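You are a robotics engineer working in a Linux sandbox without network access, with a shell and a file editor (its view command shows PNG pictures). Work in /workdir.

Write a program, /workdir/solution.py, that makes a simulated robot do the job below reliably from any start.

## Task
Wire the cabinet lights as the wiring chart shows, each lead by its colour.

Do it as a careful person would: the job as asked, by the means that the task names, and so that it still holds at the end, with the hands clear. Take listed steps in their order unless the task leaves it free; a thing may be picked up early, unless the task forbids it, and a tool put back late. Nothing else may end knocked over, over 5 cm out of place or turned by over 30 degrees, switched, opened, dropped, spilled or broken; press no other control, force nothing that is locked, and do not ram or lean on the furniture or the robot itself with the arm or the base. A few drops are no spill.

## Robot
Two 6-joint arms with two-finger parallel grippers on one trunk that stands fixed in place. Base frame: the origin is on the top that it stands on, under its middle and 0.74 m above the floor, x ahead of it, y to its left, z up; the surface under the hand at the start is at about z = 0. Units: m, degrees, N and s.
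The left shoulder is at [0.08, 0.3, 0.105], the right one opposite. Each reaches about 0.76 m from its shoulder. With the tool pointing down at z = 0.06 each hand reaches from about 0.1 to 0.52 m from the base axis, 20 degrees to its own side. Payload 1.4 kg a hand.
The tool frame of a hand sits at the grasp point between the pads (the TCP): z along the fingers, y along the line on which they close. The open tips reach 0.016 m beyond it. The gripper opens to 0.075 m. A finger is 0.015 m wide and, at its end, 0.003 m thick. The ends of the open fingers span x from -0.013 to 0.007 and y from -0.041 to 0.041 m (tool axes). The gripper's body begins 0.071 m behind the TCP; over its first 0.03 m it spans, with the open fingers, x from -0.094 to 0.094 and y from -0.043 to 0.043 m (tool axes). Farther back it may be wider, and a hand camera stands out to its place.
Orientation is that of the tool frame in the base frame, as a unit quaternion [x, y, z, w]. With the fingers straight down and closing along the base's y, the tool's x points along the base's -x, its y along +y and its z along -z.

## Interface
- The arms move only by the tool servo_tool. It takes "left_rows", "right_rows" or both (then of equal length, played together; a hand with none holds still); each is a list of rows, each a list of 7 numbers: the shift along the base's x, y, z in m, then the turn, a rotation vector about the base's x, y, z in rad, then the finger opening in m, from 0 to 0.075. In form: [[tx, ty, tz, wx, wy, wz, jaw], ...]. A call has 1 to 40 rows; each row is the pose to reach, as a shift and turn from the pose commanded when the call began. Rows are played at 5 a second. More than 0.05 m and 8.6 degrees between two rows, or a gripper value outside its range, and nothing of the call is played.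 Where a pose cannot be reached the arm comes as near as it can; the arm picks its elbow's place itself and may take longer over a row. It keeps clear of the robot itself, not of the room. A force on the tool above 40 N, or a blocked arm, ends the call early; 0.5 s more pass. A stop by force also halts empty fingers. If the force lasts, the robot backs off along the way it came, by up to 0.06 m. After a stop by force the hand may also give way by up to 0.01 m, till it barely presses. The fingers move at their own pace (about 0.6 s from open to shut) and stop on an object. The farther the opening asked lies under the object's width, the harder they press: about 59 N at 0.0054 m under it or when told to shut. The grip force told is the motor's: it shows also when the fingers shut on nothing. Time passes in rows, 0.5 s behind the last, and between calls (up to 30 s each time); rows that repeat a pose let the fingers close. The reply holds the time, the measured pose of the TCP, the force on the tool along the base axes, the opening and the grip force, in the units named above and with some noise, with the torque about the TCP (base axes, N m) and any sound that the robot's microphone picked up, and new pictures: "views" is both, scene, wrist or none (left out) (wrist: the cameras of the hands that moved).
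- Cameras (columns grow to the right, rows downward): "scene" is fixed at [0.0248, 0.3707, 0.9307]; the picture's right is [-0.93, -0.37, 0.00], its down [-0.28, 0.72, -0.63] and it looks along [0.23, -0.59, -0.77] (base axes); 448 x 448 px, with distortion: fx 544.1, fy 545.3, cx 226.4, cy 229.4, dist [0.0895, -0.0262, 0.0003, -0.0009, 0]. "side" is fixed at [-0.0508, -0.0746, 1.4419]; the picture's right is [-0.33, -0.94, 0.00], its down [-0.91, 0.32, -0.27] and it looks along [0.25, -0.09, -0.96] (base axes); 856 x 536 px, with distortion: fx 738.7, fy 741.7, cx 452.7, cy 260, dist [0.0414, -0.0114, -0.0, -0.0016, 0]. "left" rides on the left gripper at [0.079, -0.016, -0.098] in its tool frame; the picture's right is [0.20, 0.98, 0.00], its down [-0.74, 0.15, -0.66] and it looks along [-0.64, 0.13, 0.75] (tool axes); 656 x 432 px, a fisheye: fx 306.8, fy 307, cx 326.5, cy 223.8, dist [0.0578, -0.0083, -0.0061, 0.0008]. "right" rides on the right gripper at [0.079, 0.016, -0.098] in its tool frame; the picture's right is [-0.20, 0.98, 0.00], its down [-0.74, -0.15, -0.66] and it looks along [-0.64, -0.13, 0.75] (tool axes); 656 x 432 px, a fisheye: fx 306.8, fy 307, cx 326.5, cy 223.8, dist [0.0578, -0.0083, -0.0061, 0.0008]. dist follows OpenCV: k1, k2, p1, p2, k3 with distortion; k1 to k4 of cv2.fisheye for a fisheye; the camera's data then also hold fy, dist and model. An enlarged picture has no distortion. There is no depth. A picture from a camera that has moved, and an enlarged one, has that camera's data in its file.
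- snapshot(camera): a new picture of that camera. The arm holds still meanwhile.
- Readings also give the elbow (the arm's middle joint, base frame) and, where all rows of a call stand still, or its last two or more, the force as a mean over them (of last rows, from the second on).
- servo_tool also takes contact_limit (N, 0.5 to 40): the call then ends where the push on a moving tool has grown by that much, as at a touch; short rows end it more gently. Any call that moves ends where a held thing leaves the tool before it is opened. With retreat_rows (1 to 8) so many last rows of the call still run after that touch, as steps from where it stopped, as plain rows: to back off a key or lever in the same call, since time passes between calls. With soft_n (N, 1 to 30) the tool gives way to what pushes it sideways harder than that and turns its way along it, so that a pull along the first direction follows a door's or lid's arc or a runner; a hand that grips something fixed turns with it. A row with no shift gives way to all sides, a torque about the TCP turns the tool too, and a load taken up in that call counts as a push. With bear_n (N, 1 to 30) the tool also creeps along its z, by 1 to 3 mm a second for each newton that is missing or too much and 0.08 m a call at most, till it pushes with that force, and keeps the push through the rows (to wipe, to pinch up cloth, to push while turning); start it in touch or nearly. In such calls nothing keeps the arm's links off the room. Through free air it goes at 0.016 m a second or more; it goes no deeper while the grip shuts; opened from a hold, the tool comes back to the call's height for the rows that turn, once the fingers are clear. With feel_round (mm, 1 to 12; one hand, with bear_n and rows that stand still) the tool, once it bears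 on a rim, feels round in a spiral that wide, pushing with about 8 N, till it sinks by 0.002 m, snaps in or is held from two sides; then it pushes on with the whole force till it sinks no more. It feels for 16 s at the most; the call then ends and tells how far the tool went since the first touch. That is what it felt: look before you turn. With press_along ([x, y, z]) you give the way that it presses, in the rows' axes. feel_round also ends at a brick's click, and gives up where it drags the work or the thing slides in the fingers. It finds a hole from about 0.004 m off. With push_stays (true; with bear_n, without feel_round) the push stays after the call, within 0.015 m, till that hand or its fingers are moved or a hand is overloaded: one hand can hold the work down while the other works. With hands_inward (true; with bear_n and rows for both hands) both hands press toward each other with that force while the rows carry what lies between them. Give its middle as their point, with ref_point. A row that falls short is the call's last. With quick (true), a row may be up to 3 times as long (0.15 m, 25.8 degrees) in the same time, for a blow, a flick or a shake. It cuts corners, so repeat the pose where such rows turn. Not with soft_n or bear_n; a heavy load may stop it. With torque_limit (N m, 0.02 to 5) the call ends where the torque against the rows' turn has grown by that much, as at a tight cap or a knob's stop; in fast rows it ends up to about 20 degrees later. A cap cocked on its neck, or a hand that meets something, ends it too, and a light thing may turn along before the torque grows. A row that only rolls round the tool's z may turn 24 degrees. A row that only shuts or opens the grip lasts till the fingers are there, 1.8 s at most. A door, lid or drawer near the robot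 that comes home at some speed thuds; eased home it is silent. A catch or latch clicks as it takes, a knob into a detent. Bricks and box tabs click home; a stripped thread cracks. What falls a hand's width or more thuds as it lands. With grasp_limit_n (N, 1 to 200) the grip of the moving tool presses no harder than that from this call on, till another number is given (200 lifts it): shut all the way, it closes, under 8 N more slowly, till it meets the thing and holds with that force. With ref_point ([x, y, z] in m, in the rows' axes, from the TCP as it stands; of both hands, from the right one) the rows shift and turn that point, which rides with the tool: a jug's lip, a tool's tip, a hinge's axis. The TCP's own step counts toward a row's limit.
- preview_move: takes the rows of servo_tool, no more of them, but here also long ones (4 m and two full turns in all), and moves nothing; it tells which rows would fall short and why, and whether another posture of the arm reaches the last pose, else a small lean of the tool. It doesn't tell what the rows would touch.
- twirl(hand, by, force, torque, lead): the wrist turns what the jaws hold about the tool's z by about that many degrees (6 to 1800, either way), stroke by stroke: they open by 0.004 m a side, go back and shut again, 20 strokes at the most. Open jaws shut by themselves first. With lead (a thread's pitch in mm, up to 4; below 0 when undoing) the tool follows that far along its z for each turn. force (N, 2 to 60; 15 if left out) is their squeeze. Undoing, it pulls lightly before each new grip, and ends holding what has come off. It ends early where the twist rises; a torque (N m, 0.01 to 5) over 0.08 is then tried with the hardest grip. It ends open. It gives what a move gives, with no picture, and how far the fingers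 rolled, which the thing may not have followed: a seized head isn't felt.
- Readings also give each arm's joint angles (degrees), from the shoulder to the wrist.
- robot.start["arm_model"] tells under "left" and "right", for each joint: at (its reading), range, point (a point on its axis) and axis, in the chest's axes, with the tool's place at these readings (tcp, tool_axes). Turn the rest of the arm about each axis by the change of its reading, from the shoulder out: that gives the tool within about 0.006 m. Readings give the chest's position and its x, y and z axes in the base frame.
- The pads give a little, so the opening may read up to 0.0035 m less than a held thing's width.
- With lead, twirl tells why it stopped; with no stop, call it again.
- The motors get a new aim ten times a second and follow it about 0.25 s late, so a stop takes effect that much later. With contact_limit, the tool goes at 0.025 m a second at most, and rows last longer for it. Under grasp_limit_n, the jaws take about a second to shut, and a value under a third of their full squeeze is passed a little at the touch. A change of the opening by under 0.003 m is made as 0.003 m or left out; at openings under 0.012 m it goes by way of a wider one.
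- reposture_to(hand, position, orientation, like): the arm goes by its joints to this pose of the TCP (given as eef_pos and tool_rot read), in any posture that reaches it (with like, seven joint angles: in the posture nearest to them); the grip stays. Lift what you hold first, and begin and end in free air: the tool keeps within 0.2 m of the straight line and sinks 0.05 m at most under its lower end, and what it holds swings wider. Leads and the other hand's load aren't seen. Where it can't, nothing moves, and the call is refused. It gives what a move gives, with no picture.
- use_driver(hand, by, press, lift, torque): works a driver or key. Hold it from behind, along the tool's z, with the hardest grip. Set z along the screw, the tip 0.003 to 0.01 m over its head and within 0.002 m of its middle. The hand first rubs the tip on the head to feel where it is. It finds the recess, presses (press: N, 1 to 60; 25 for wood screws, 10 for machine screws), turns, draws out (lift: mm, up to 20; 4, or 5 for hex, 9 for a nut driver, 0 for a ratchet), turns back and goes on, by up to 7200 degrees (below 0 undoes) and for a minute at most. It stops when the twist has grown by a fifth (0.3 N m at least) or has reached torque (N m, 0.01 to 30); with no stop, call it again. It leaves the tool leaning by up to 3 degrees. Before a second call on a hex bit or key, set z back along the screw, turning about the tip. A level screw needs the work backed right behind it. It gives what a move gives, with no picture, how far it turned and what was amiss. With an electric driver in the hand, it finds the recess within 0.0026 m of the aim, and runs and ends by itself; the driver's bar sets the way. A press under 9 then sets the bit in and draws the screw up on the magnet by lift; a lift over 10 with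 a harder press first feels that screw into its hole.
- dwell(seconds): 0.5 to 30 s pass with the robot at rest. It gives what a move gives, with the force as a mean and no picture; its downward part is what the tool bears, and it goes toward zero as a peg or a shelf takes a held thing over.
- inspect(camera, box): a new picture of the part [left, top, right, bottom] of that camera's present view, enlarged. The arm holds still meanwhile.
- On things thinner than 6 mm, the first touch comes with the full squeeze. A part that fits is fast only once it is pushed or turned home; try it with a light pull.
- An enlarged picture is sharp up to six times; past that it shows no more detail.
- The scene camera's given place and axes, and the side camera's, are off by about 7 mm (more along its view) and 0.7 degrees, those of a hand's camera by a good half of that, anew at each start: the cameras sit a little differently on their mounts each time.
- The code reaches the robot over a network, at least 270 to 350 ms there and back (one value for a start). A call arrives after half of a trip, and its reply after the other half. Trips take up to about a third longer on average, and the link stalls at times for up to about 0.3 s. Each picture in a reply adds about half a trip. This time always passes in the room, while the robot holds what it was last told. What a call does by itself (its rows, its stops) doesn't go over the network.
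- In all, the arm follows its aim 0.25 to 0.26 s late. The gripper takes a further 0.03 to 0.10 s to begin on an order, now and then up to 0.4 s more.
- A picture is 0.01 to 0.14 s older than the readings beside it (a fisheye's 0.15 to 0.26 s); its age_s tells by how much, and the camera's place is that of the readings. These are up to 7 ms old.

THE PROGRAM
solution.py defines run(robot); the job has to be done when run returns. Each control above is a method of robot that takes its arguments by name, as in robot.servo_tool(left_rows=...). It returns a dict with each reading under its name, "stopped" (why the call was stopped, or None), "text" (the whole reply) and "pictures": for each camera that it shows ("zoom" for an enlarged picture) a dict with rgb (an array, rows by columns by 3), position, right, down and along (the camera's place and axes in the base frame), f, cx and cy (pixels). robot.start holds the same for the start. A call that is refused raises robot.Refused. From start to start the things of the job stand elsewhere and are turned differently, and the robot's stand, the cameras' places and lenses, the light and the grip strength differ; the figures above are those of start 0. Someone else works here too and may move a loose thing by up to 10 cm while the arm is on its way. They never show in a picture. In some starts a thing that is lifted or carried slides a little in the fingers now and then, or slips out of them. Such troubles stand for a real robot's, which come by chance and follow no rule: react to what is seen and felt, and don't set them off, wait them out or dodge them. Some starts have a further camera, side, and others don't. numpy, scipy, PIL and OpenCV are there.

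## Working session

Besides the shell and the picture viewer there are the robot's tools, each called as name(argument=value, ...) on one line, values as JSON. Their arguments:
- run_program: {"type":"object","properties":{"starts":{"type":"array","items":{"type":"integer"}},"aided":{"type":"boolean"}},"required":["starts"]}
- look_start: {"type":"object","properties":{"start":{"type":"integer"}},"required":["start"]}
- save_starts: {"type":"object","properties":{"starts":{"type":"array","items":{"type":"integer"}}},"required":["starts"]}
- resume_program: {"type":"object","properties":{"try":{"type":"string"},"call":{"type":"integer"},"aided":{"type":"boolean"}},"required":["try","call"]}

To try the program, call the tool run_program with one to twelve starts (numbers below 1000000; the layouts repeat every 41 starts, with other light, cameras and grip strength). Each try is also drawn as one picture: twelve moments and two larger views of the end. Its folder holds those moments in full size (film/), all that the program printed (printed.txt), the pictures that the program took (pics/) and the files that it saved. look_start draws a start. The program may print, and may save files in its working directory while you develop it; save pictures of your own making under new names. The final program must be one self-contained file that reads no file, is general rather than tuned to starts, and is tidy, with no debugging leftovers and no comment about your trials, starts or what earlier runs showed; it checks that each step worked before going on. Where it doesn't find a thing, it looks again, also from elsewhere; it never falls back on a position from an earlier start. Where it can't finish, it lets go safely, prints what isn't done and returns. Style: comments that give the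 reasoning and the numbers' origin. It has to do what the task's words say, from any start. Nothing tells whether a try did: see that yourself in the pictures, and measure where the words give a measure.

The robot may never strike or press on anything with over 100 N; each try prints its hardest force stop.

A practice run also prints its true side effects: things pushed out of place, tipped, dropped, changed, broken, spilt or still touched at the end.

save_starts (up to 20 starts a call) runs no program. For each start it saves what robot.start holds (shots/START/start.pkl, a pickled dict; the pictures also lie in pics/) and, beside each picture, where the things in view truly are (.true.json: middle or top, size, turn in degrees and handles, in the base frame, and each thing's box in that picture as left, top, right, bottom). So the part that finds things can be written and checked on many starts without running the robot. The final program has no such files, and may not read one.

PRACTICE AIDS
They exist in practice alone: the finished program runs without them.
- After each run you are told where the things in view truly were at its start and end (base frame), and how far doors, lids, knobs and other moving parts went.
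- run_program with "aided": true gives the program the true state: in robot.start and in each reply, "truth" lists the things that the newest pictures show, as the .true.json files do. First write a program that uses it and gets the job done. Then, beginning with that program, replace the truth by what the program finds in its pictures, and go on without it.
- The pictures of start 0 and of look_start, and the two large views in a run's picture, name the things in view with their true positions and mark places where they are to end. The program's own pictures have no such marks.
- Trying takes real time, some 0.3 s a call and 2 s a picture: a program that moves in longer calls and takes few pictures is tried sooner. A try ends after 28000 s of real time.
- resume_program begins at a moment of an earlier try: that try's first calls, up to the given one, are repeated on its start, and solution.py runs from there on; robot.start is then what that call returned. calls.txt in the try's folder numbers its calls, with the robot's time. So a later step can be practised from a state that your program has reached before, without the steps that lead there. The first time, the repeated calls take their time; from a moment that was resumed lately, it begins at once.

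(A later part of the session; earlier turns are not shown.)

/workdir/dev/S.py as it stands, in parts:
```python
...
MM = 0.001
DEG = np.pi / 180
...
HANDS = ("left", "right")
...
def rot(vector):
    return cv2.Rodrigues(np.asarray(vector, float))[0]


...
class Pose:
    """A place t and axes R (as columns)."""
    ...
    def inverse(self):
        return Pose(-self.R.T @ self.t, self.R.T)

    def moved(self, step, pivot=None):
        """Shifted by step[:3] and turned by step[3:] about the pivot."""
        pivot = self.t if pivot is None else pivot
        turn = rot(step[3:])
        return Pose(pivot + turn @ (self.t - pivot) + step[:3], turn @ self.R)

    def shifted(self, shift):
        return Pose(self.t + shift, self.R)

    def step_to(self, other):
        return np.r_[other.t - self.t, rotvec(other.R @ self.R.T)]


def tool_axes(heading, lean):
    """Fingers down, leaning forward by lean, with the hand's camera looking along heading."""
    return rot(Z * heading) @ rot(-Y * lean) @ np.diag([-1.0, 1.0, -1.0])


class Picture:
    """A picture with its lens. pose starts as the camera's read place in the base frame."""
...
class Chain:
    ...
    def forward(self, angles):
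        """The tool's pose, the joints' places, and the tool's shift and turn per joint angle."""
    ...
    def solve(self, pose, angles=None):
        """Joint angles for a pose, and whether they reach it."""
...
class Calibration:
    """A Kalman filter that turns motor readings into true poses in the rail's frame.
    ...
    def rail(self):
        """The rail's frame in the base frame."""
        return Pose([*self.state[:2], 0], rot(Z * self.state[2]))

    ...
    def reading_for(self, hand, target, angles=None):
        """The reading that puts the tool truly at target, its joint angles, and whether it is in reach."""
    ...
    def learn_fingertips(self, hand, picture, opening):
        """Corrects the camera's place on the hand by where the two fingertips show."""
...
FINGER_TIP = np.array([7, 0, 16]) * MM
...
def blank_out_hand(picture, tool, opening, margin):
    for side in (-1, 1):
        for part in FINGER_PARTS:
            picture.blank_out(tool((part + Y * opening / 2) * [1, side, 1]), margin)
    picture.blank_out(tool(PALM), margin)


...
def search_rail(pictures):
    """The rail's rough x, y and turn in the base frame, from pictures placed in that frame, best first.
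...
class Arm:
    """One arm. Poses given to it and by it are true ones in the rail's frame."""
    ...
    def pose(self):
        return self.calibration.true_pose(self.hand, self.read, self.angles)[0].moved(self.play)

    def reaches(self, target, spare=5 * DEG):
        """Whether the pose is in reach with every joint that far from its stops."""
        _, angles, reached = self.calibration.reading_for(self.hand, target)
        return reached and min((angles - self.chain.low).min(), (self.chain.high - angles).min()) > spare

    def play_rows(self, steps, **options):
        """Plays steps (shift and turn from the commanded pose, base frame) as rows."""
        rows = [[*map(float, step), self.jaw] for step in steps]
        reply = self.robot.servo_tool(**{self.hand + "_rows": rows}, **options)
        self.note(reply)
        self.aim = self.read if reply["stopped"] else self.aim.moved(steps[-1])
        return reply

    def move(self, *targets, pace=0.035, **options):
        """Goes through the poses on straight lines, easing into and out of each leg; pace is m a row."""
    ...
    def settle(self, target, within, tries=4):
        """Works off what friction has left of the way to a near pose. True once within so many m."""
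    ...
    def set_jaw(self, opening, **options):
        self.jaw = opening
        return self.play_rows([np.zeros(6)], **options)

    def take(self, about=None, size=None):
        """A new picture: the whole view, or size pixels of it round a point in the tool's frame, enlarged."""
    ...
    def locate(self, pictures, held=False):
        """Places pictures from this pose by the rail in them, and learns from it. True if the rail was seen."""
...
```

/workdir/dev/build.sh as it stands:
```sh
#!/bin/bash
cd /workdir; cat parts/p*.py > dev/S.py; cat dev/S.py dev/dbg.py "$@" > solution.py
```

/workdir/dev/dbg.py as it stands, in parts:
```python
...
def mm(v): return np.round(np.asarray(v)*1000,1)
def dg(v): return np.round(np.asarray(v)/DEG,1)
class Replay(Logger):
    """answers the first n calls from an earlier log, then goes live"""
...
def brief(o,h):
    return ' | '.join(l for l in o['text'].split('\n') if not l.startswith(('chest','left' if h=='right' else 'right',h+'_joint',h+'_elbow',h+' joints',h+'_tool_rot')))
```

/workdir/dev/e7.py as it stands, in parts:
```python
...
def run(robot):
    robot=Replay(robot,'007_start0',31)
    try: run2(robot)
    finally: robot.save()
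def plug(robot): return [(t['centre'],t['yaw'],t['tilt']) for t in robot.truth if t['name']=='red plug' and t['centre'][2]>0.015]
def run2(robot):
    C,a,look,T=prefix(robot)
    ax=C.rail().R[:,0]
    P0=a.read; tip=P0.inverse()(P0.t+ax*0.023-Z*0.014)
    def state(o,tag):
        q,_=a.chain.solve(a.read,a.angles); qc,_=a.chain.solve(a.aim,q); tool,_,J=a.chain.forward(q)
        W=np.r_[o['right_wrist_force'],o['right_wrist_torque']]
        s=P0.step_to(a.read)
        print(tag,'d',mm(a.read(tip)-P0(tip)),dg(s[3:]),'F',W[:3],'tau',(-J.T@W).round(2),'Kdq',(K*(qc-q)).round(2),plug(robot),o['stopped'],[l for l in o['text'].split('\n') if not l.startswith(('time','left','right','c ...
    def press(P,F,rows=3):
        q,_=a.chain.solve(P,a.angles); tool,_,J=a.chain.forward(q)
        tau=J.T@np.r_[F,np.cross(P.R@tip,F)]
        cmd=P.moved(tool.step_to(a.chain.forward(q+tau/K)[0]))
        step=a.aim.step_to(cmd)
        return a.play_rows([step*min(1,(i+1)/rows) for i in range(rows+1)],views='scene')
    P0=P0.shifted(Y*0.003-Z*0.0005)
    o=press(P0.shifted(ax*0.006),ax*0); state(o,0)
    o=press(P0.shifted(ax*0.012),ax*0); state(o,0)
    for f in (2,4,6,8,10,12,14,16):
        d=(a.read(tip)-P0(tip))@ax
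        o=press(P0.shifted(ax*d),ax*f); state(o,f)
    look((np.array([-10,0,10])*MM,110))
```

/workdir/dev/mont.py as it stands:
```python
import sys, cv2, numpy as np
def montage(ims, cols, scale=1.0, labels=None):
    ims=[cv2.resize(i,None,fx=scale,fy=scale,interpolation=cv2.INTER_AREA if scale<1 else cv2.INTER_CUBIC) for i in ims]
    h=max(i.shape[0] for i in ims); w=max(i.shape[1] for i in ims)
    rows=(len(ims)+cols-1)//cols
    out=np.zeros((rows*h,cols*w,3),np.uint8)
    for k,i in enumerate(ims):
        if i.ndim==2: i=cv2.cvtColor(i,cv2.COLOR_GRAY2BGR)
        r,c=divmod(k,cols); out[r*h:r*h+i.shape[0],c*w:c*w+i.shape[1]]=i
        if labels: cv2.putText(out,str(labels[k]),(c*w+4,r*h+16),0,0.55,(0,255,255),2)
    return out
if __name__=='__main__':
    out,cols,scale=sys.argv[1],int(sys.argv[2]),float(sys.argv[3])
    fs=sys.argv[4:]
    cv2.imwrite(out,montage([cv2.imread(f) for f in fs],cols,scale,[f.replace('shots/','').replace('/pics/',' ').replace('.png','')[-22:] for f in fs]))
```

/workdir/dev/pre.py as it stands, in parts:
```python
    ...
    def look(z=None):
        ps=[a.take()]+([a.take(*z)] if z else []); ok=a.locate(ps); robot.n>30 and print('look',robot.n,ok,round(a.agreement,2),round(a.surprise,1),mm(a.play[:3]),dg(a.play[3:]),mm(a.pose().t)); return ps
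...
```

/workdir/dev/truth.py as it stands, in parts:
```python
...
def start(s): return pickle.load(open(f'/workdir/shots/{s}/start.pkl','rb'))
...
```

View /workdir/dev/m.png

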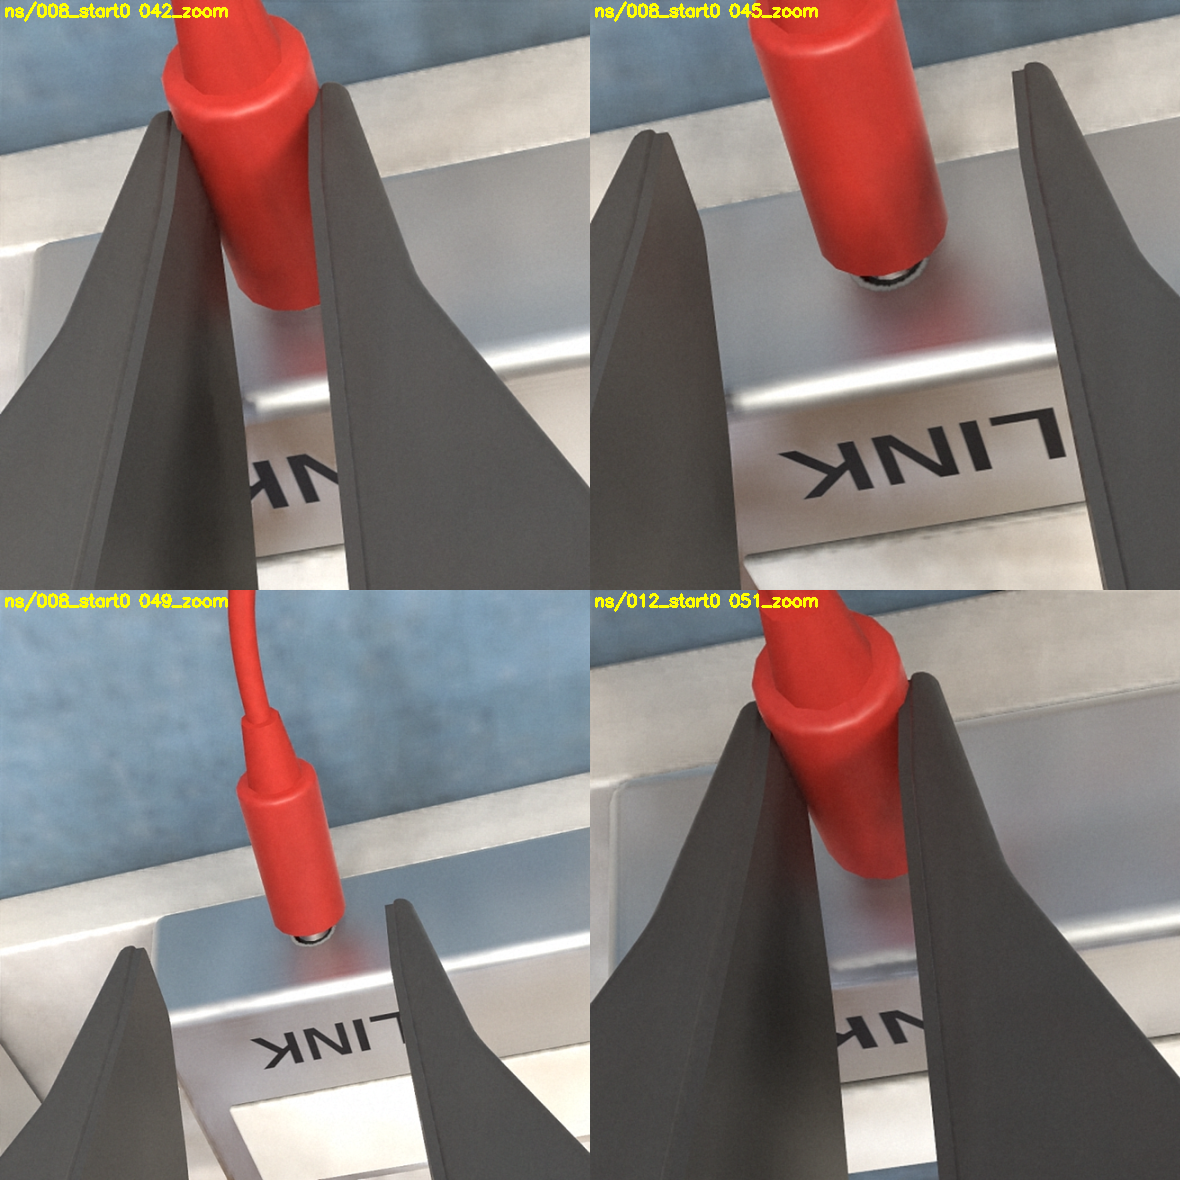

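```bash
cd /workdir; python - <<'E'
s=open('dev/e7.py').read()
s=s.replace("Replay(robot,'007_start0',31)","Replay(robot,'012_start0',41)")
s=s.replace("for f in (2,4,6,8,10,12,14,16):","for f in (2,4,6,8,10,12,14,16,16,16,16,18,20,22,24,24):")
s=s.replace("o=press(P0.shifted(ax*d),ax*f); state(o,f)","o=press(P0.shifted(ax*d),ax*f); state(o,f)\n        if 'click' in o['text']: print(o['text']); break")
s+="""    d=(a.read(tip)-P0(tip))@ax
    o=press(P0.shifted(ax*(d-0.004)),ax*0,rows=6); state(o,0)
    o=a.set_jaw(0.03); look((np.array([-10,0,10])*MM,110)); print(plug(robot))
"""
open('dev/e7.py','w').write(s)
E
dev/build.sh dev/pre.py dev/e7.py
```

```text
(no output)
```

resume_program(try="012_start0", call=41, aided=true)

```text
start 0: the program ran to its end; ended at 84 s after 14 calls; force stops 0; side effects: none; picture: runs/013_start0/film.png
truly, at the start (base frame, m): grey lead middle [0.257, -0.252, 0.003]; grey plug middle [0.336, -0.165, 0.006], turned -64.0 degrees; grey plug middle [0.363, -0.258, 0.006], turned -67.0 degrees; black lead middle [0.191, -0.036, 0.002]; black plug middle [0.253, 0.057, 0.006], turned -60.0 degrees; black plug middle [0.303, -0.029, 0.006], turned -60.0 degrees; white lead middle [0.162, -0.555, 0.002]; white plug middle [0.218, -0.458, 0.006], turned -56.0 degrees; white plug middle [0.273, -0.54, 0.006], turned -56.0 degrees; red lead middle [0.248, -0.353, 0.003]; red plug middle [0.35, -0.324, 0.006], turned -104.0 degrees; red plug middle [0.342, -0.425, 0.006], turned -106.0 degrees; wiring chart middle [0.649, -0.273, 0.133], turned -91.0 degrees; pine offcut middle [0.66, 0.18, 0.01], turned -92.0 degrees
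truly, at the end (base frame, m): grey lead middle [0.314, -0.336, 0.005]; grey plug middle [0.316, -0.213, 0.006], turned -20.0 degrees; grey plug middle [0.375, -0.269, 0.006], turned -12.0 degrees; black lead middle [0.191, -0.036, 0.002]; black plug middle [0.253, 0.057, 0.006], turned -60.0 degrees; black plug middle [0.303, -0.029, 0.006], turned -60.0 degrees; white lead middle [0.162, -0.555, 0.002]; white plug middle [0.218, -0.458, 0.006], turned -56.0 degrees; white plug middle [0.273, -0.54, 0.006], turned -56.0 degrees; red lead middle [0.312, -0.439, 0.01]; red plug middle [0.426, -0.48, 0.031], turned -90.0 degrees; red plug middle [0.368, -0.454, 0.006], turned -78.0 degrees; wiring chart middle [0.649, -0.273, 0.133], turned -91.0 degrees; pine offcut middle [0.66, 0.18, 0.01], turned -92.0 degrees; pine offcut middle [0.665, -0.74, 0.01], turned -87.0 degrees
0.03], -90.0, 89)] None []
12 d [18.6 -0.6  2.4] [-0.3 -0.4  0.6] F [-13.4  -0.8  -4.2] tau [ 2.75 -2.36 -4.85 -3.05 -1.32 -0.02] Kdq [ 2.11 -0.73 -1.67 -2.73 -0.97  0.1 ] [([0.421, -0.48, 0.03], -90.0, 89)] None []
14 d [19.7 -0.1  2.6] [-0.1 -0.2  0.6] F [-17.   -0.6  -2.1] tau [ 3.25 -1.73 -5.23 -3.73 -1.48  0.02] Kdq [ 2.75 -0.62 -2.15 -3.29 -1.1   0.1 ] [([0.422, -0.48, 0.031], -90.0, 89)] None []
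16 d [20.5  0.3  3.1] [-0.2 -0.2  0.7] F [-14.5  -3.8  -1. ] tau [ 4.01 -1.19 -3.88 -2.89 -1.78  0.1 ] Kdq [ 2.76 -0.08 -3.2  -3.74 -1.28  0.11] [([0.422, -0.48, 0.031], -90.0, 88)] None []
16 d [20.8  0.1  3.3] [-0.4 -0.1  0.8] F [-16.4  -0.7  -2. ] tau [ 3.2  -1.66 -5.02 -3.59 -1.49  0.01] Kdq [ 2.52  0.31 -3.54 -3.75 -1.32  0.13] [([0.423, -0.48, 0.031], -90.0, 88)] None []
16 d [20.8 -0.1  3.3] [-0.4 -0.1  0.6] F [-17.7  -0.4  -1.6] tau [ 3.39 -1.6  -5.33 -3.91 -1.59 -0.05] Kdq [ 2.73  0.43 -3.7  -3.75 -1.32  0.12] [([0.423, -0.48, 0.031], -90.0, 88)] None []
16 d [20.8 -0.1  3.3] [-0.4 -0.1  0.6] F [-17.    0.6  -1.6] tau [ 2.92 -1.56 -5.24 -3.83 -1.41 -0.09] Kdq [ 2.73  0.43 -3.69 -3.75 -1.32  0.12] [([0.423, -0.48, 0.031], -90.0, 88)] None []
18 d [21.5 -0.1  3.5] [-0.3 -0.1  0.7] F [-18.3  -1.   -1.6] tau [ 3.7  -1.65 -5.43 -4.01 -1.76 -0.01] Kdq [ 3.06 -0.49 -2.94 -4.27 -1.47  0.12] [([0.423, -0.48, 0.031], -90.0, 87)] None []
20 d [25.4  0.2  4.1] [-0.1 -0.8  1. ] F [-20.4  -1.   -3.6] tau [ 4.09 -2.48 -6.53 -4.5  -1.82 -0.05] Kdq [ 3.48 -1.08 -2.95 -4.55 -1.53  0.13] [([0.427, -0.48, 0.031], -90.0, 87)] None ['heard: snap']
22 d [26.3  0.8  4.3] [-0.  -0.5  1.1] F [-18.   -5.9  -0.5] tau [ 5.44 -1.09 -4.36 -3.38 -2.34  0.15] Kdq [ 4.22  0.04 -4.68 -5.16 -1.68  0.18] [([0.427, -0.48, 0.031], -90.0, 86)] None []
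24 d [26.8  0.6  4.4] [-0.  -0.3  1.1] F [-23.3  -2.8  -1.7] tau [ 5.24 -1.85 -6.51 -4.86 -2.34  0.05] Kdq [ 4.7  -0.25 -4.84 -5.67 -1.85  0.18] [([0.427, -0.48, 0.031], -90.0, 86)] None []
24 d [26.9  0.7  4.3] [-0.  -0.2  1.2] F [-27.   -4.3  -2.6] tau [ 6.44 -2.34 -7.56 -5.53 -2.79  0.1 ] Kdq [ 4.7  -0.31 -4.68 -5.72 -1.85  0.21] [([0.427, -0.48, 0.031], -90.0, 86)] None []
look 51 False 0.72 97.3 [0. 0. 0.] [0. 0. 0.] [  -9.2 -197.3   47. ]
0 d [20.7 -1.3  1.9] [-0.5  0.   0.4] F [-4.5  2.5  0.3] tau [-0.13 -0.14 -1.44 -1.17  0.07 -0.08] Kdq [ 0.7   2.1  -1.12 -0.04 -0.04  0.12] [([0.426, -0.48, 0.031], -90.0, 88)] None []
look 55 True 0.68 2.4 [-0.7 -0.4  0.1] [ 0.1  0.  -0.2] [ -16.5 -199.8   45.1]
[([0.426, -0.48, 0.031], -90.0, 88)]
```

```bash
cd /workdir; python - <<'E'
s=open('dev/e7.py').read()
s=s[:s.index("    P0=P0.shifted(Y*0.003")]
s=s.replace("Replay(robot,'012_start0',41)","Replay(robot,'007_start0',31)").replace(",views='scene')",",**kw)").replace("rows=3):","rows=3,**kw):")
s+="""    P0=P0.shifted(Y*0.0023+Z*0.0003)
    D=lambda: mm(a.read(tip)-P0(tip))
    offs=[(0,0)]+[(r*np.cos(t),r*np.sin(t)) for r in (1.2,2.0,2.8) for t in np.arange(8)*np.pi/4]
    for y,z in offs:
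        P=P0.shifted(np.array([0,y,z])*MM)
        press(P.shifted(ax*0.003),ax*0,rows=4); press(P.shifted(ax*0.009),ax*0,rows=2); d0=D()
        press(P.shifted(ax*0.012),ax*1.5,rows=3); d1=D()
        o=press(P.shifted(ax*0.013),ax*7,rows=4,views='scene'); d2=D()
        print(round(y,1),round(z,1),d0,d1,d2,plug(robot))
        press(P.shifted(ax*0.012),ax*0,rows=3)
"""
open('dev/e8.py','w').write(s)
E
dev/build.sh dev/pre.py dev/e8.py
```

```text
(no output)
```

resume_program(try="007_start0", call=31, aided=true)

```text
start 0: the program ran to its end; ended at 262 s after 125 calls; force stops 0; side effects: lt red lead a is still touched; picture: runs/014_start0/film.png
truly, at the start (base frame, m): grey lead middle [0.257, -0.252, 0.003]; grey plug middle [0.336, -0.165, 0.006], turned -64.0 degrees; grey plug middle [0.363, -0.258, 0.006], turned -67.0 degrees; black lead middle [0.191, -0.036, 0.002]; black plug middle [0.253, 0.057, 0.006], turned -60.0 degrees; black plug middle [0.303, -0.029, 0.006], turned -60.0 degrees; white lead middle [0.162, -0.555, 0.002]; white plug middle [0.218, -0.458, 0.006], turned -56.0 degrees; white plug middle [0.273, -0.54, 0.006], turned -56.0 degrees; red lead middle [0.248, -0.353, 0.003]; red plug middle [0.35, -0.324, 0.006], turned -104.0 degrees; red plug middle [0.342, -0.425, 0.006], turned -106.0 degrees; wiring chart middle [0.649, -0.273, 0.133], turned -91.0 degrees; pine offcut middle [0.66, 0.18, 0.01], turned -92.0 degrees
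truly, at the end (base frame, m): grey lead middle [0.304, -0.335, 0.004]; grey plug middle [0.315, -0.217, 0.006], turned -25.0 degrees; grey plug middle [0.375, -0.269, 0.006], turned -15.0 degrees; black lead middle [0.191, -0.036, 0.002]; black plug middle [0.253, 0.057, 0.006], turned -60.0 degrees; black plug middle [0.303, -0.029, 0.006], turned -60.0 degrees; white lead middle [0.162, -0.555, 0.002]; white plug middle [0.218, -0.458, 0.006], turned -56.0 degrees; white plug middle [0.273, -0.54, 0.006], turned -56.0 degrees; red lead middle [0.301, -0.435, 0.008]; red plug middle [0.417, -0.473, 0.025], turned -90.0 degrees; red plug middle [0.357, -0.443, 0.006], turned -70.0 degrees; pine offcut middle [0.66, 0.18, 0.01], turned -92.0 degrees; wiring chart middle [0.649, -0.273, 0.133], turned -91.0 degrees; pine offcut middle [0.665, -0.74, 0.01], turned -87.0 degrees
, 8.7]
right_elbow: [0.
0.0106
look 31 True 0.76 2.0 [-0.1  0.5  0.6] [ 0.  -0.1 -0.1] [ -35.8 -199.9   43.6]
0 0 [ 8.7 -0.4  1.1] [11.4 -0.3  1.1] [14.8  0.3  1.8] [([0.419, -0.48, 0.031], -90.0, 88)]
1.2 0.0 [9.3 0.1 1.4] [12.3  0.   1.1] [15.5  0.5  2.1] [([0.42, -0.48, 0.031], -91.0, 88)]
0.8 0.8 [ 8.2 -0.   1.1] [12.1 -0.2  1.7] [14.7  0.2  2.7] [([0.419, -0.48, 0.031], -90.0, 87)]
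0.0 1.2 [ 8.2 -0.9  1.4] [12.4 -0.2  2.5] [14.9 -0.2  3.8] [([0.419, -0.48, 0.032], -90.0, 85)]
-0.8 0.8 [7.3 0.1 0.8] [12.  -0.3  2.7] [15.  -0.2  3.2] [([0.419, -0.48, 0.032], -90.0, 85)]
-1.2 0.0 [ 7.5 -0.9 -0.2] [12.  -0.4  1.2] [14.9 -0.   2.2] [([0.419, -0.48, 0.031], -90.0, 88)]
-0.8 -0.8 [ 7.7  0.3 -1.5] [12.1 -0.3  0.2] [14.3 -0.2  1.2] [([0.419, -0.48, 0.03], -91.0, 91)]
-0.0 -1.2 [ 8.   1.3 -1.5] [12.4 -0.3  0.2] [15.5  0.   0.8] [([0.42, -0.48, 0.03], -90.0, 91)]
0.8 -0.8 [ 9.7  0.3 -0.1] [12.7  0.2  0.4] [14.  -0.   1.3] [([0.418, -0.48, 0.03], -91.0, 90)]
2.0 0.0 [7.6 3.3 0. ] [11.8  3.4  0.6] [13.3  4.1  1.5] [([0.417, -0.475, 0.031], -90.0, 90)]
1.4 1.4 [7.  3.4 1.3] [11.8  3.9  1.8] [13.2  4.5  2.3] [([0.417, -0.475, 0.032], -90.0, 90)]
0.0 2.0 [8.4 1.6 2.5] [11.8  2.1  2.6] [13.4  2.3  2.7] [([0.417, -0.477, 0.032], -91.0, 90)]
-1.4 1.4 [6.6 0.8 1.7] [12.3  1.1  2.1] [13.8  1.3  2.7] [([0.418, -0.478, 0.031], -91.0, 90)]
-2.0 0.0 [ 6.4  0.5 -0.4] [12.2 -0.3  0.9] [15.2  0.1  2.1] [([0.419, -0.48, 0.031], -91.0, 89)]
-1.4 -1.4 [ 7.4  0.4 -1.7] [12.2 -0.4  0.2] [15.3  0.2  1.2] [([0.419, -0.48, 0.03], -90.0, 90)]
-0.0 -2.0 [ 8.8  0.3 -1.4] [12.4  0.4 -0.8] [15.7  0.4  0.3] [([0.42, -0.48, 0.029], -91.0, 93)]
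1.4 -1.4 [9.3 2.2 0.6] [12.2  2.2  0.6] [13.9  2.8  1. ] [([0.418, -0.477, 0.03], -91.0, 93)]
2.8 0.0 [ 6.7  5.3 -0.7] [11.9  6.1  0.6] [13.4  6.4  1. ] [([0.417, -0.473, 0.03], -90.0, 93)]
2.0 2.0 [7.5 5.1 1.3] [12.3  5.1  2.9] [13.4  5.7  3.7] [([0.417, -0.474, 0.032], -91.0, 92)]
0.0 2.8 [7.7 2.4 2.7] [11.6  2.1  3.4] [13.6  3.2  4.1] [([0.417, -0.476, 0.033], -91.0, 93)]
-2.0 2.0 [6.2 1.2 1.5] [11.8  0.8  3.5] [13.3  1.8  3.9] [([0.417, -0.478, 0.033], -91.0, 93)]
-2.8 0.0 [ 7.6 -0.3 -0.1] [12.8 -0.6  1. ] [14.2  0.4  1.7] [([0.418, -0.479, 0.03], -91.0, 93)]
-2.0 -2.0 [ 6.5  1.2 -2.9] [12.1  1.2 -1.9] [15.3  0.5  0.4] [([0.419, -0.479, 0.029], -91.0, 93)]
-0.0 -2.8 [ 6.7  3.2 -3.7] [12.   3.1 -2.1] [13.2  3.6 -2. ] [([0.417, -0.476, 0.027], -91.0, 92)]
2.0 -2.0 [ 7.1  5.3 -2.3] [12.3  5.5 -1.3] [13.6  6.4 -0.3] [([0.417, -0.473, 0.028], -90.0, 92)]
```

```bash
cd /workdir; python - <<'E'
s=open('dev/e8.py').read()
s=s[:s.index("    P0=P0.shifted(Y*0.0023")]
s+="""    P0=P0.shifted(Y*0.0023+Z*0.0008)
    D=lambda: mm(a.read(tip)-P0(tip))
    def cmd(P,F):
        q,_=a.chain.solve(P,a.angles); tool,_,J=a.chain.forward(q)
        tau=J.T@np.r_[F,np.cross(P.R@tip,F)]
        return P.moved(tool.step_to(a.chain.forward(q+tau/K)[0]))
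    offs=[(r*np.cos(t),r*np.sin(t)) for r in (3.0,4.5) for t in np.arange(6)*np.pi/3+r]
    for y,z in offs:
        P=P0.shifted(np.array([0,y,z])*MM)
        press(P.shifted(ax*0.000),ax*0,rows=4); press(P.shifted(ax*0.009),ax*0,rows=2); d0=D()
        press(P.shifted(ax*0.0125),ax*4,rows=3); d1=D()
        c=a.aim; t=np.arange(1,39)/38
        r=(1.5+5*t)*MM; ang=t*2*np.pi*3.5
        a.play_rows([np.r_[0,ri*np.cos(ai),ri*np.sin(ai),0,0,0] for ri,ai in zip(r,ang)]); d2=D()
        a.play_rows([a.aim.step_to(c.shifted(Y*0.006))]*2); d3=D()
        o=a.play_rows([a.aim.step_to(c)]*2,views='scene'); d4=D()
        print(round(y,1),round(z,1),d0,d1,d2,d3,d4,plug(robot))
        press(P.shifted(ax*0.012),ax*0,rows=3)
"""
open('dev/e9.py','w').write(s)
E
dev/build.sh dev/pre.py dev/e9.py
```

```text
(no output)
```

resume_program(try="007_start0", call=31, aided=true)

```text
start 0: the program ran to its end; ended at 258 s after 84 calls; force stops 0; side effects: lt red lead a is still touched; picture: runs/015_start0/film.png
truly, at the start (base frame, m): grey lead middle [0.257, -0.252, 0.003]; grey plug middle [0.336, -0.165, 0.006], turned -64.0 degrees; grey plug middle [0.363, -0.258, 0.006], turned -67.0 degrees; black lead middle [0.191, -0.036, 0.002]; black plug middle [0.253, 0.057, 0.006], turned -60.0 degrees; black plug middle [0.303, -0.029, 0.006], turned -60.0 degrees; white lead middle [0.162, -0.555, 0.002]; white plug middle [0.218, -0.458, 0.006], turned -56.0 degrees; white plug middle [0.273, -0.54, 0.006], turned -56.0 degrees; red lead middle [0.248, -0.353, 0.003]; red plug middle [0.35, -0.324, 0.006], turned -104.0 degrees; red plug middle [0.342, -0.425, 0.006], turned -106.0 degrees; wiring chart middle [0.649, -0.273, 0.133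], turned -91.0 degrees; pine offcut middle [0.66, 0.18, 0.01], turned -92.0 degrees
truly, at the end (base frame, m): grey lead middle [0.307, -0.338, 0.006]; grey plug middle [0.314, -0.219, 0.006], turned -24.0 degrees; grey plug middle [0.374, -0.269, 0.006], turned -15.0 degrees; black lead middle [0.191, -0.036, 0.002]; black plug middle [0.253, 0.057, 0.006], turned -60.0 degrees; black plug middle [0.303, -0.029, 0.006], turned -60.0 degrees; white lead middle [0.162, -0.555, 0.002]; white plug middle [0.218, -0.458, 0.006], turned -56.0 degrees; white plug middle [0.273, -0.54, 0.006], turned -56.0 degrees; red lead middle [0.304, -0.438, 0.011]; red plug middle [0.419, -0.48, 0.032], turned -91.0 degrees; red plug middle [0.361, -0.447, 0.006], turned -73.0 degrees; pine offcut middle [0.66, 0.18, 0.01], turned -92.0 degrees; wiring chart middle [0.649, -0.273, 0.133], turned -91.0 degrees; pine offcut middle [0.665, -0.74, 0.01], turned -87.0 degrees
True 0.8133120059911232
True 0.9089386212920385
True
[-1.4  0.5 -0.3]
right_eef_pos: [0.3418, -0.3295, 0.0204]
right_tool_rot: [0.116, 0.973, -0.045, 0.192]
right_wrist_force: [-0.5, 0.5, -0.6]
right_mean force: [-0.09, 0.25, -0.27]
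right_wrist_torque: [0.02, -0.01, 0.03]
right_grip_width: 0.0106
right_grasp_force: 59.4
right_joint angles: [-3.7, -2.9, 0.0, 132.3, 28.7, 96.2, 8.7]
right_elbow: [0.
0.0106
look 31 True 0.76 2.0 [-0.1  0.5  0.6] [ 0.  -0.1 -0.1] [ -35.8 -199.9   43.6]
-3.0 0.4 [ 9.9 -3.8  1.5] [11.9 -2.9  2.3] [12.6 -2.8  3.3] [13.8  0.2  3.3] [13.8 -1.   2.9] [([0.419, -0.48, 0.032], -90.0, 84)]
-1.9 -2.4 [ 8.1 -1.6 -2.2] [13.  -1.  -0.2] [12.8 -1.9  1.1] [13.7  0.5  0.9] [13.9 -0.6  0.3] [([0.419, -0.48, 0.031], -91.0, 88)]
1.1 -2.8 [ 8.5  1.2 -2.5] [12.8  1.4 -1.3] [13.9 -0.8  0.8] [14.2  1.1  0.5] [14.   0.1  0.4] [([0.418, -0.48, 0.031], -91.0, 88)]
3.0 -0.4 [10.6  1.   0.8] [13.1  3.2  1.5] [12.   2.7  2.6] [13.  11.9 -0.8] [12.2  8.1 -0.6] [([0.417, -0.469, 0.03], -90.0, 89)]
1.9 2.4 [8.2 3.3 2.3] [12.6  4.9  3.9] [12.4  1.8  4.7] [13.1 11.   1.5] [12.4  7.3  2.4] [([0.417, -0.471, 0.032], -90.0, 89)]
-1.1 2.8 [ 8.4 -1.9  2.8] [13.   0.4  4.3] [14.4 -1.7  7. ] [14.9  1.   7.1] [14.7 -0.4  6.7] [([0.419, -0.48, 0.036], -93.0, 75)]
-0.9 -4.4 [ 8.5 -1.  -3.2] [13.8 -0.  -1.8] [13.  -2.2 -1.7] [13.7  7.7 -4.1] [13.1  4.  -3.5] [([0.418, -0.474, 0.026], -92.0, 78)]
3.3 -3.0 [ 8.5  5.2 -3.3] [13.7  4.9 -1.2] [13.   2.4 -0.9] [13.8 11.7 -3.3] [13.3  7.5 -2.3] [([0.418, -0.47, 0.027], -92.0, 77)]
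4.3 1.4 [8.4 5.6 1.9] [13.8  5.4  3.3] [12.9  3.5  4.2] [13.9 12.   1.7] [13.3  8.5  3.1] [([0.418, -0.47, 0.032], -92.0, 77)]
0.9 4.4 [9.6 1.6 4.3] [13.9  3.2  6.2] [13.3  0.1  6.4] [15.   1.1  6.9] [14.8 -0.2  6.7] [([0.419, -0.48, 0.035], -93.0, 77)]
-3.3 3.0 [ 9.4 -4.2  3.8] [14.7 -0.3  5.5] [14.7 -2.3  7.2] [15.3  0.4  7.5] [15.2 -0.7  7.5] [([0.419, -0.48, 0.036], -93.0, 73)]
-4.3 -1.4 [ 8.2 -1.5 -0.6] [13.8 -2.1  0.6] [13.8 -2.5  2.3] [14.7  0.3  2.7] [14.6 -0.8  2.7] [([0.419, -0.48, 0.032], -91.0, 84)]
```

```bash
cd /workdir; ls runs/007_start0/pics | grep png | tr '\n' ' '; python dev/mont.py dev/m.png 2 0.9 runs/007_start0/pics/00[3-6]_right.png $(ls runs/007_start0/pics/*zoom.png | sed -n '2p;5p;6p;7p'); cat dev/truth.py
```

```text
000_left.png 000_right.png 000_scene.png 000_side.png 002_zoom.png 003_right.png 006_right.png 008_right.png 009_zoom.png 016_right.png 017_zoom.png 020_right.png 021_zoom.png 023_right.png 025_zoom.png 031_right.png 032_zoom.png 036_right.png 037_zoom.png import json,glob,pickle,numpy as np
def truth(s):
    T={}
    for f in glob.glob(f'/workdir/shots/{s}/pics/*.true.json'):
        for t in json.load(open(f))['things']:
            T[(t['name'],tuple(t['centre']))]=t
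    return list(T.values())
def start(s): return pickle.load(open(f'/workdir/shots/{s}/start.pkl','rb'))
if __name__=='__main__':
    names=set()
    for s in range(45):
        T=truth(s); d=start(s)
        names|={t['name'] for t in T}
        ch=[t for t in T if t['name']=='wiring chart']
        o=f"{s:2d} ch {ch[0]['centre'][:2]} {ch[0]['yaw']:.0f}" if ch else f'{s}'
        for c in ['black','grey','red','white']:
            o+=' |'+c[0]+' '+' '.join(f"{t['centre'][0]*1000:.0f},{t['centre'][1]*1000:.0f},{t['yaw']+90:.0f}" for t in T if t['name']==c+' plug')
        print(o)
    print(names)
    for s in range(0,12):
        d=start(s); print(d['left_eef_pos'],d['right_eef_pos'],d['chest position'],[ (k,p['rgb'].shape[:2],p['f'],p['model']) for k,p in d['pictures'].items()])
```

View /workdir/dev/m.png

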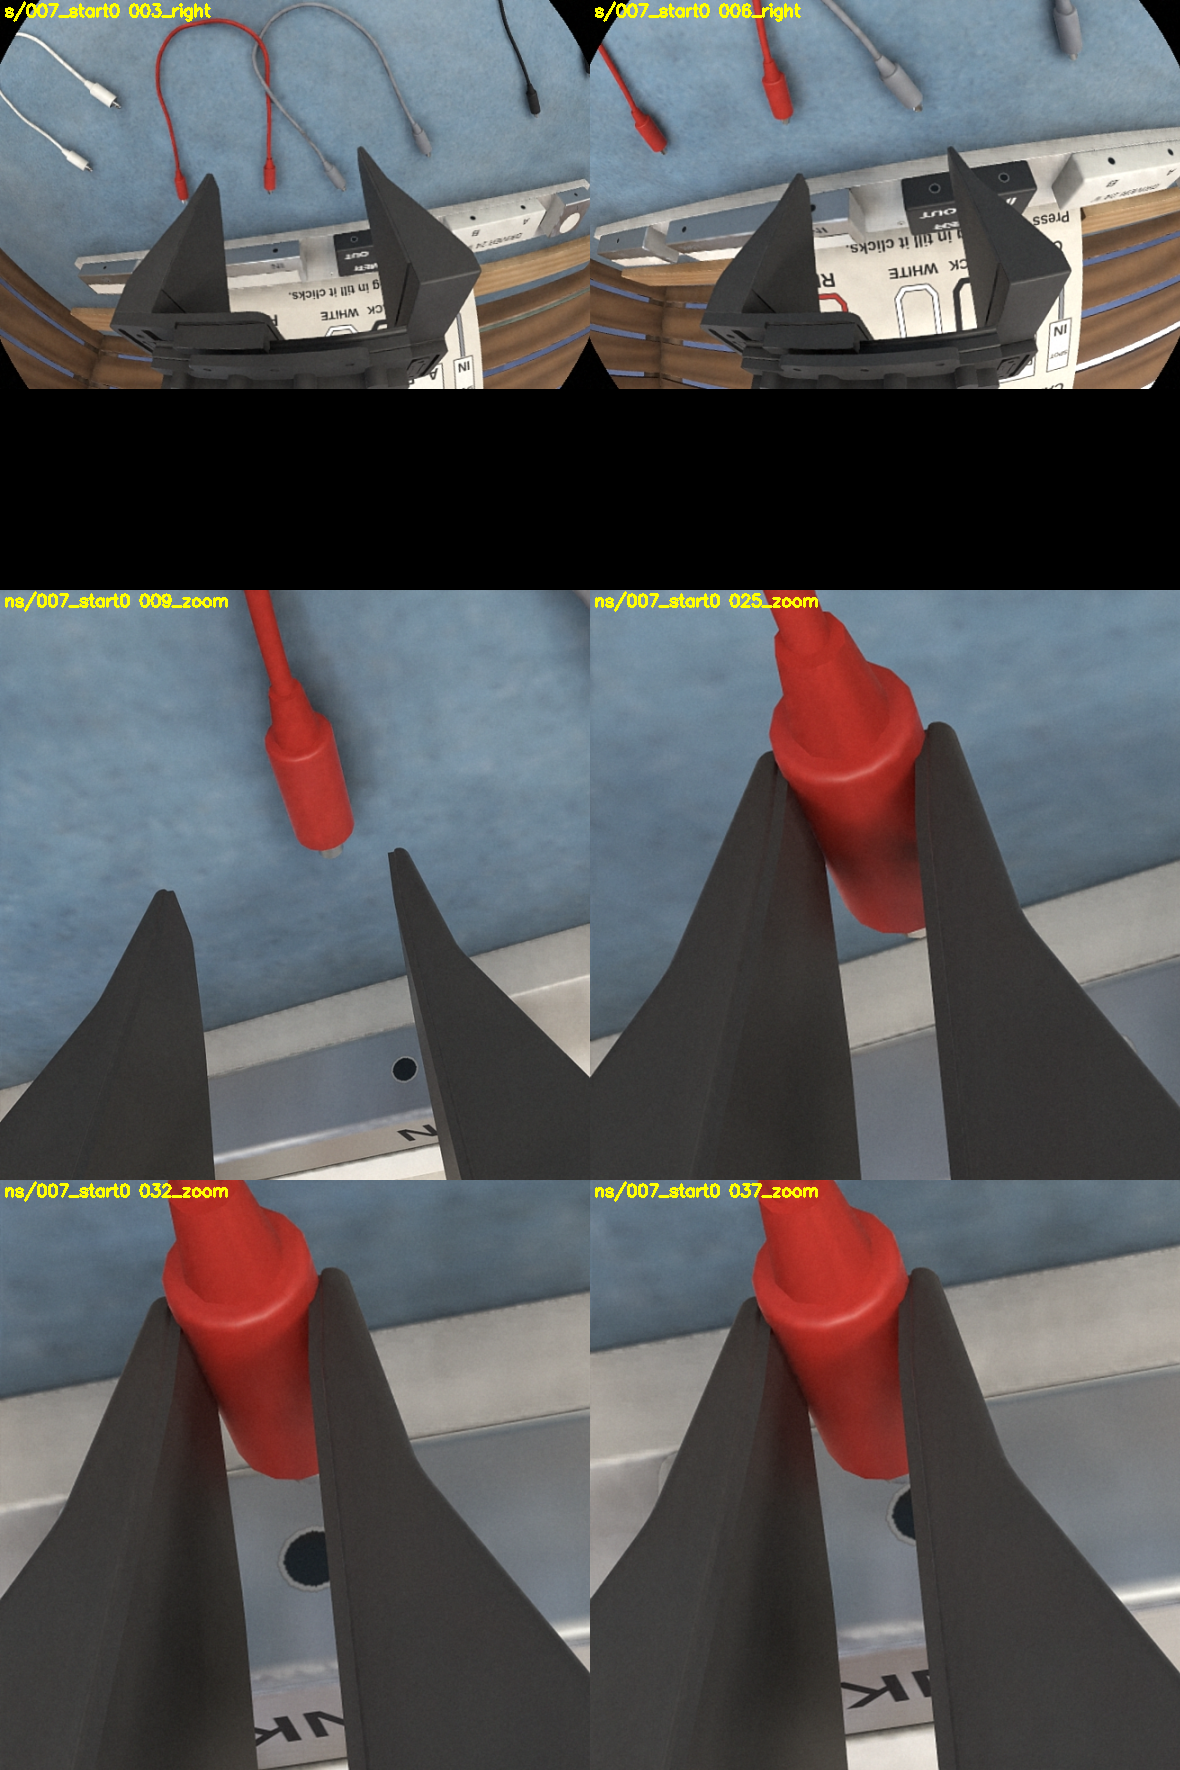

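```bash
cd /workdir; grep -h preview runs/*/calls.txt | sort | uniq -c | head -3; grep -l preview dev/*.py; python dev/truth.py | head -41 | cut -c1-170
```

```text
 0 ch [0.649, -0.273] -91 |b 253,57,30 303,-29,30 |g 336,-165,26 363,-258,23 |r 350,-324,-14 342,-425,-16 |w 218,-458,34 273,-540,34
 1 ch [0.686, -0.012] -90 |b 296,369,21 300,269,13 |g 388,190,-30 338,104,-31 |r 252,31,31 304,-54,31 |w 294,-208,19 326,-303,19
 2 ch [0.66, 0.038] -87 |b 377,332,3 383,233,3 |g 379,102,-25 336,13,-25 |r 402,-10,-10 383,-108,-11 |w 397,-166,10 414,-265,10
 3 ch [0.66, 0.002] -89 |b 287,295,-32 235,209,-32 |g 330,159,34 386,77,34 |r 241,29,19 274,-66,20 |w 337,-188,-18 305,-283,-18
 4 ch [0.663, 0.017] -87 |b 372,301,-17 344,205,-17 |g 381,166,9 396,67,9 |r 328,-22,9 343,-121,9 |w 288,-207,-21 252,-300,-21
 5 ch [0.653, 0.003] -89 |b 276,369,38 338,291,38 |g 319,118,33 372,35,32 |r 404,-14,-15 377,-111,-16 |w 365,-272,20 400,-366,20
 6 ch [0.669, 0.017] -90 |b 368,316,-21 332,222,-21 |g 391,144,-12 371,46,-12 |r 315,-6,-9 299,-106,-5 |w 369,-96,-13 346,-194,-13
 7 ch [0.61, -0.286] -89 |b 358,7,-23 319,-85,-23 |g 277,-167,9 292,-266,8 |r 311,-305,-10 293,-403,-10 |w 335,-479,21 370,-572,21
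 8 ch [0.662, -0.283] -86 |b 343,80,-9 327,-18,-9 |g 348,-81,10 364,-180,10 |r 249,-284,30 299,-370,30 |w 328,-505,-18 297,-600,-18
 9 ch [0.568, 0.147] -48 |b 210,141,43 278,68,43 |g 232,70,40 295,-7,40 |r 350,-121,38 412,-200,38 |w 443,-253,64 532,-298,63
10 ch [0.654, 0.035] -86 |b 307,342,15 332,246,15 |g 351,134,5 360,35,5 |r 392,-75,-16 364,-172,-16 |w 310,-111,-12 289,-209,-12
11 ch [0.667, -0.003] -85 |b 368,338,-31 317,252,-31 |g 361,136,-39 298,58,-39 |r 417,-52,-22 379,-145,-22 |w 321,-250,34 377,-332,34
12 ch [0.644, 0.006] -91 |b 331,385,-10 314,287,-10 |g 390,136,-28 343,48,-28 |r 375,-40,4 383,-140,4 |w 273,-106,-26 228,-196,-26
13 ch [0.649, 0.007] -89 |b 379,383,-31 328,297,-31 |g 366,214,20 401,121,20 |r 327,-11,-11 308,-110,-11 |w 388,-193,-1 386,-293,-1
14 ch [0.656, -0.267] -92 |b 403,-6,4 411,-105,4 |g 416,-69,-3 411,-170,-3 |r 275,-323,38 337,-402,38 |w 400,-528,-30 351,-615,-30
15 ch [0.672, -0.3] -92 |b 406,88,-39 344,11,-39 |g 326,-187,8 340,-286,8 |r 397,-329,-34 342,-412,-34 |w 378,-544,-32 325,-629,-32
16 ch [0.665, 0.025] -89 |b 247,293,20 281,199,20 |g 334,122,-5 335,23,-1 |r 401,64,-26 358,-27,-22 |w 369,-248,-1 368,-348,-1
17 ch [0.678, 0.039] -90 |b 350,370,12 371,272,12 |g 382,230,5 392,131,5 |r 379,-41,-31 327,-127,-31 |w 281,-212,-16 253,-308,-16
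18 ch [0.647, 0.01] -90 |b 262,321,14 286,224,14 |g 324,137,10 341,38,10 |r 415,57,-15 389,-40,-15 |w 284,-248,-1 283,-348,-1
19 ch [0.673, 0.033] -87 |b 267,351,24 308,260,24 |g 325,137,31 376,52,31 |r 386,-40,-2 383,-140,-2 |w 297,-95,-17 266,-190,-18
20 ch [0.652, 0.03] -93 |b 361,307,-27 316,218,-27 |g 339,126,26 383,36,26 |r 246,36,25 288,-55,25 |w 269,-110,4 276,-210,4
21 ch [0.659, 0.006] -94 |b 301,236,-5 291,138,-7 |g 397,152,-28 350,64,-28 |r 352,-40,22 390,-133,22 |w 331,-267,21 366,-360,21
22 ch [0.675, 0.04] -88 |b 331,356,-9 315,258,-9 |g 336,219,16 364,123,16 |r 340,1,-9 323,-97,-9 |w 348,-257,3 354,-357,3
23 ch [0.681, 0.022] -89 |b 341,313,-28 294,225,-28 |g 409,109,-29 360,22,-29 |r 376,-40,-6 365,-140,-6 |w 383,-192,-23 343,-284,-23
24 ch [0.652, -0.213] -88 |b 246,40,2 249,-60,2 |g 341,-75,-8 327,-174,-8 |r 269,-254,22 306,-347,22 |w 368,-420,30 419,-506,30
25 ch [0.677, 0.014] -89 |b 255,245,14 280,148,15 |g 371,193,-13 349,95,-13 |r 382,18,-32 329,-67,-32 |w 400,-226,6 411,-325,6
26 ch [0.658, 0.03] -85 |b 348,334,7 360,234,7 |g 374,127,16 402,31,16 |r 351,-25,35 408,-106,35 |w 257,-169,28 304,-257,28
27 ch [0.661, -0.3] -96 |b 382,35,-15 355,-61,-15 |g 401,-124,-24 360,-215,-24 |r 334,-307,-9 319,-406,-9 |w 365,-514,7 377,-613,7
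28 ch [0.656, 0.022] -86 |b 291,380,29 339,293,29 |g 379,232,-4 368,132,-5 |r 408,86,-34 352,3,-34 |w 272,-158,-31 220,-244,-31
29 ch [0.676, 0.014] -91 |b 380,382,-5 372,283,-5 |g 351,146,-8 337,47,-8 |r 320,1,-22 283,-92,-22 |w 401,-196,-17 372,-291,-17
30 ch [0.659, -0.325] -85 |b 408,63,-31 357,-23,-31 |g 343,-243,10 359,-341,10 |r 407,-429,-33 353,-513,-33 |w 300,-579,20 334,-672,20
31 ch [0.651, 0.011] -89 |b 391,414,11 411,316,11 |g 346,165,-6 335,65,-6 |r 351,5,27 396,-84,27 |w 350,-244,2 354,-344,2
32 ch [0.648, -0.267] -92 |b 392,41,-21 357,-53,-21 |g 354,-104,-18 323,-198,-18 |r 326,-338,28 372,-427,28 |w 333,-477,15 358,-574,15
33 ch [0.667, 0.013] -92 |b 363,397,31 414,311,31 |g 329,127,1 333,38,1 |r 384,84,-25 343,-9,-25 |w 389,-225,-31 338,-310,-31
34 |b 320,105,11 339,7,11 |g 257,-147,35 315,-228,35 |r 275,-317,0 264,-416,-7 |w 339,-498,-10 322,-597,-10
35 ch [0.677, 0.015] -89 |b 324,349,-1 322,250,-1 |g 377,188,-11 359,90,-11 |r 320,-38,11 340,-136,11 |w 367,-230,-26 324,-319,-26
36 ch [0.649, 0.043] -90 |b 370,324,14 394,227,14 |g 399,158,10 416,60,10 |r 296,23,-30 247,-64,-30 |w 376,-164,15 401,-261,15
37 ch [0.667, 0.031] -90 |b 370,385,30 419,298,30 |g 363,138,0 364,38,0 |r 291,-19,36 350,-100,36 |w 419,-263,-14 394,-359,-14
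38 ch [0.672, 0.019] -94 |b 259,351,12 281,253,12 |g 371,112,16 396,16,14 |r 305,8,-11 280,-88,-14 |w 311,-208,30 361,-295,30
39 ch [0.657, -0.249] -86 |b 348,102,8 357,6,9 |g 363,-62,-27 323,-151,-26 |r 373,-230,-26 329,-320,-26 |w 316,-495,38 377,-574,38
40 ch [0.627, -0.241] -90 |b 235,37,23 275,-54,22 |g 329,-12,-3 307,-111,1 |r 331,-216,18 362,-311,18 |w 226,-408,23 265,-500,23Exception ignored on flushing sys.stdout:
BrokenPipeError: [Errno 32] Broken pipe
```

```bash
cd /workdir; cat > dev/e10.py <<'E'
np.set_printoptions(suppress=True,linewidth=200)
def grip(lean,flip=False):
    R=tool_axes(np.pi*flip,lean); return Pose(np.array([-2 if flip else -22,0,-5])*MM-R@FINGER_TIP,R)
def view_pose(arm,spot):
    for lean in (0,10,20,30):
        R=tool_axes(0,lean*DEG); d=R@np.array([-np.sin(18*DEG),0,np.cos(18*DEG)])
        eye=spot-d*0.24/-d[2]; P=Pose(eye-R@np.array([0.079,0,-0.098]),R)
        if arm.reaches(P): return P
def run2(robot):
    C=Calibration(robot.start); arms={h:Arm(robot,C,h) for h in HANDS}
    robot.notes=N=[]
    ps={h:Picture(robot.start['pictures'][h]) for h in HANDS}
    for h in HANDS: blank_out_hand(ps[h],arms[h].read,0.075,0.04)
    C.state[:3]=search_rail(list(ps.values()))[0]
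    for h in HANDS: print(arms[h].locate([ps[h]]),round(arms[h].agreement,2))
    home={h:arms[h].pose() for h in HANDS}
    seen={}
    def look(a,tag,z=None,extra=None):
        n0=robot.n+1
        ps=[a.take()]; tr=robot.truth
        ps+=([a.take(*z)] if z else []); ok=a.locate(ps)
        print(tag,ok,round(a.agreement,2),round(a.surprise,1),mm(a.play[:3]),dg(a.play[3:]))
        N.append(dict(tag=tag,n=n0,k=len(ps),hand=a.hand,cam=(ps[0].pose.t,ps[0].pose.R),tool=(a.pose().t,a.pose().R),opening=a.opening,state=C.state.copy(),truth=tr,extra=extra))
        return tr
    try:
      for h,ys in (('left',(0.3,0.1)),('right',(-0.3,-0.1))):
        a=arms[h]
        for i,y in enumerate(ys):
            P=view_pose(a,np.array([-0.17,y,0]))
            if P is None: print('no view',h,y); continue
            o=a.move(P)
            if 'reach' in o['text']: print(brief(o,h)[-300:])
            if i==0: print('tips',C.learn_fingertips(h,a.take(FINGER_TIP,220),a.opening))
            for t in look(a,'survey'):
                if 'plug' in t['name']: seen[(t['name'],tuple(t['centre']))]=t
        P=Pose([-0.08,0.0,0.15],tool_axes(0,50*DEG))
        for hd,y in ((0,0),(-20,0.1),(20,-0.1)):
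            P=Pose([-0.08,y,0.15],tool_axes(hd*DEG,50*DEG))
            if a.reaches(P) and (hd<=0 if h=='left' else hd>=0):
                a.move(P); look(a,'chart'); break
        a.move(home[h])
      for col in ('black','grey','red','white'):
        done=False
        for t in [t for t in seen.values() if t['name']==col+' plug']:
            hd=(t['yaw']+90)*DEG-C.state[2]; c=C.rail().inverse()(t['centre']); R=rot(Z*hd); c[2]=0.006
            plug=Pose(c+13*MM*R@X,R); G=plug@grip(22*DEG)
            a=arms['left' if t['centre'][1]>0 else 'right']
            if not a.reaches(G) or not a.reaches(G.shifted(Z*0.06)): continue
            a.jaw=0.03
            H=G.shifted(Z*0.03)
            goal=C.reading_for(a.hand,G)[0]
            pv=robot.preview_move(**{a.hand+'_rows':[[*map(float,a.aim.step_to(goal)),0.03]]}); print({k:v for k,v in pv.items() if k not in('truth','pictures')})
            a.move(G.shifted(Z*0.07),H); look(a,'hover',(np.array([-5,0,35])*MM,200),col)
            a.move(G.shifted(Z*0.004),pace=0.01); a.settle(G,0.001)
            a.set_jaw(0.0); held=a.pose().inverse()@plug; print(col,a.opening)
            a.move(G.shifted(Z*0.024-X*0.03),pace=0.015); look(a,'held',(np.array([-5,0,15])*MM,150),(col,held.t,held.R))
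            a.move(G.shifted(Z*0.002),pace=0.01); a.set_jaw(0.03); a.move(G.shifted(Z*0.07),home[a.hand]); break
    finally: pickle.dump(N,open('notes.pkl','wb'))
E
dev/build.sh dev/e10.py
```

```text
(no output)
```

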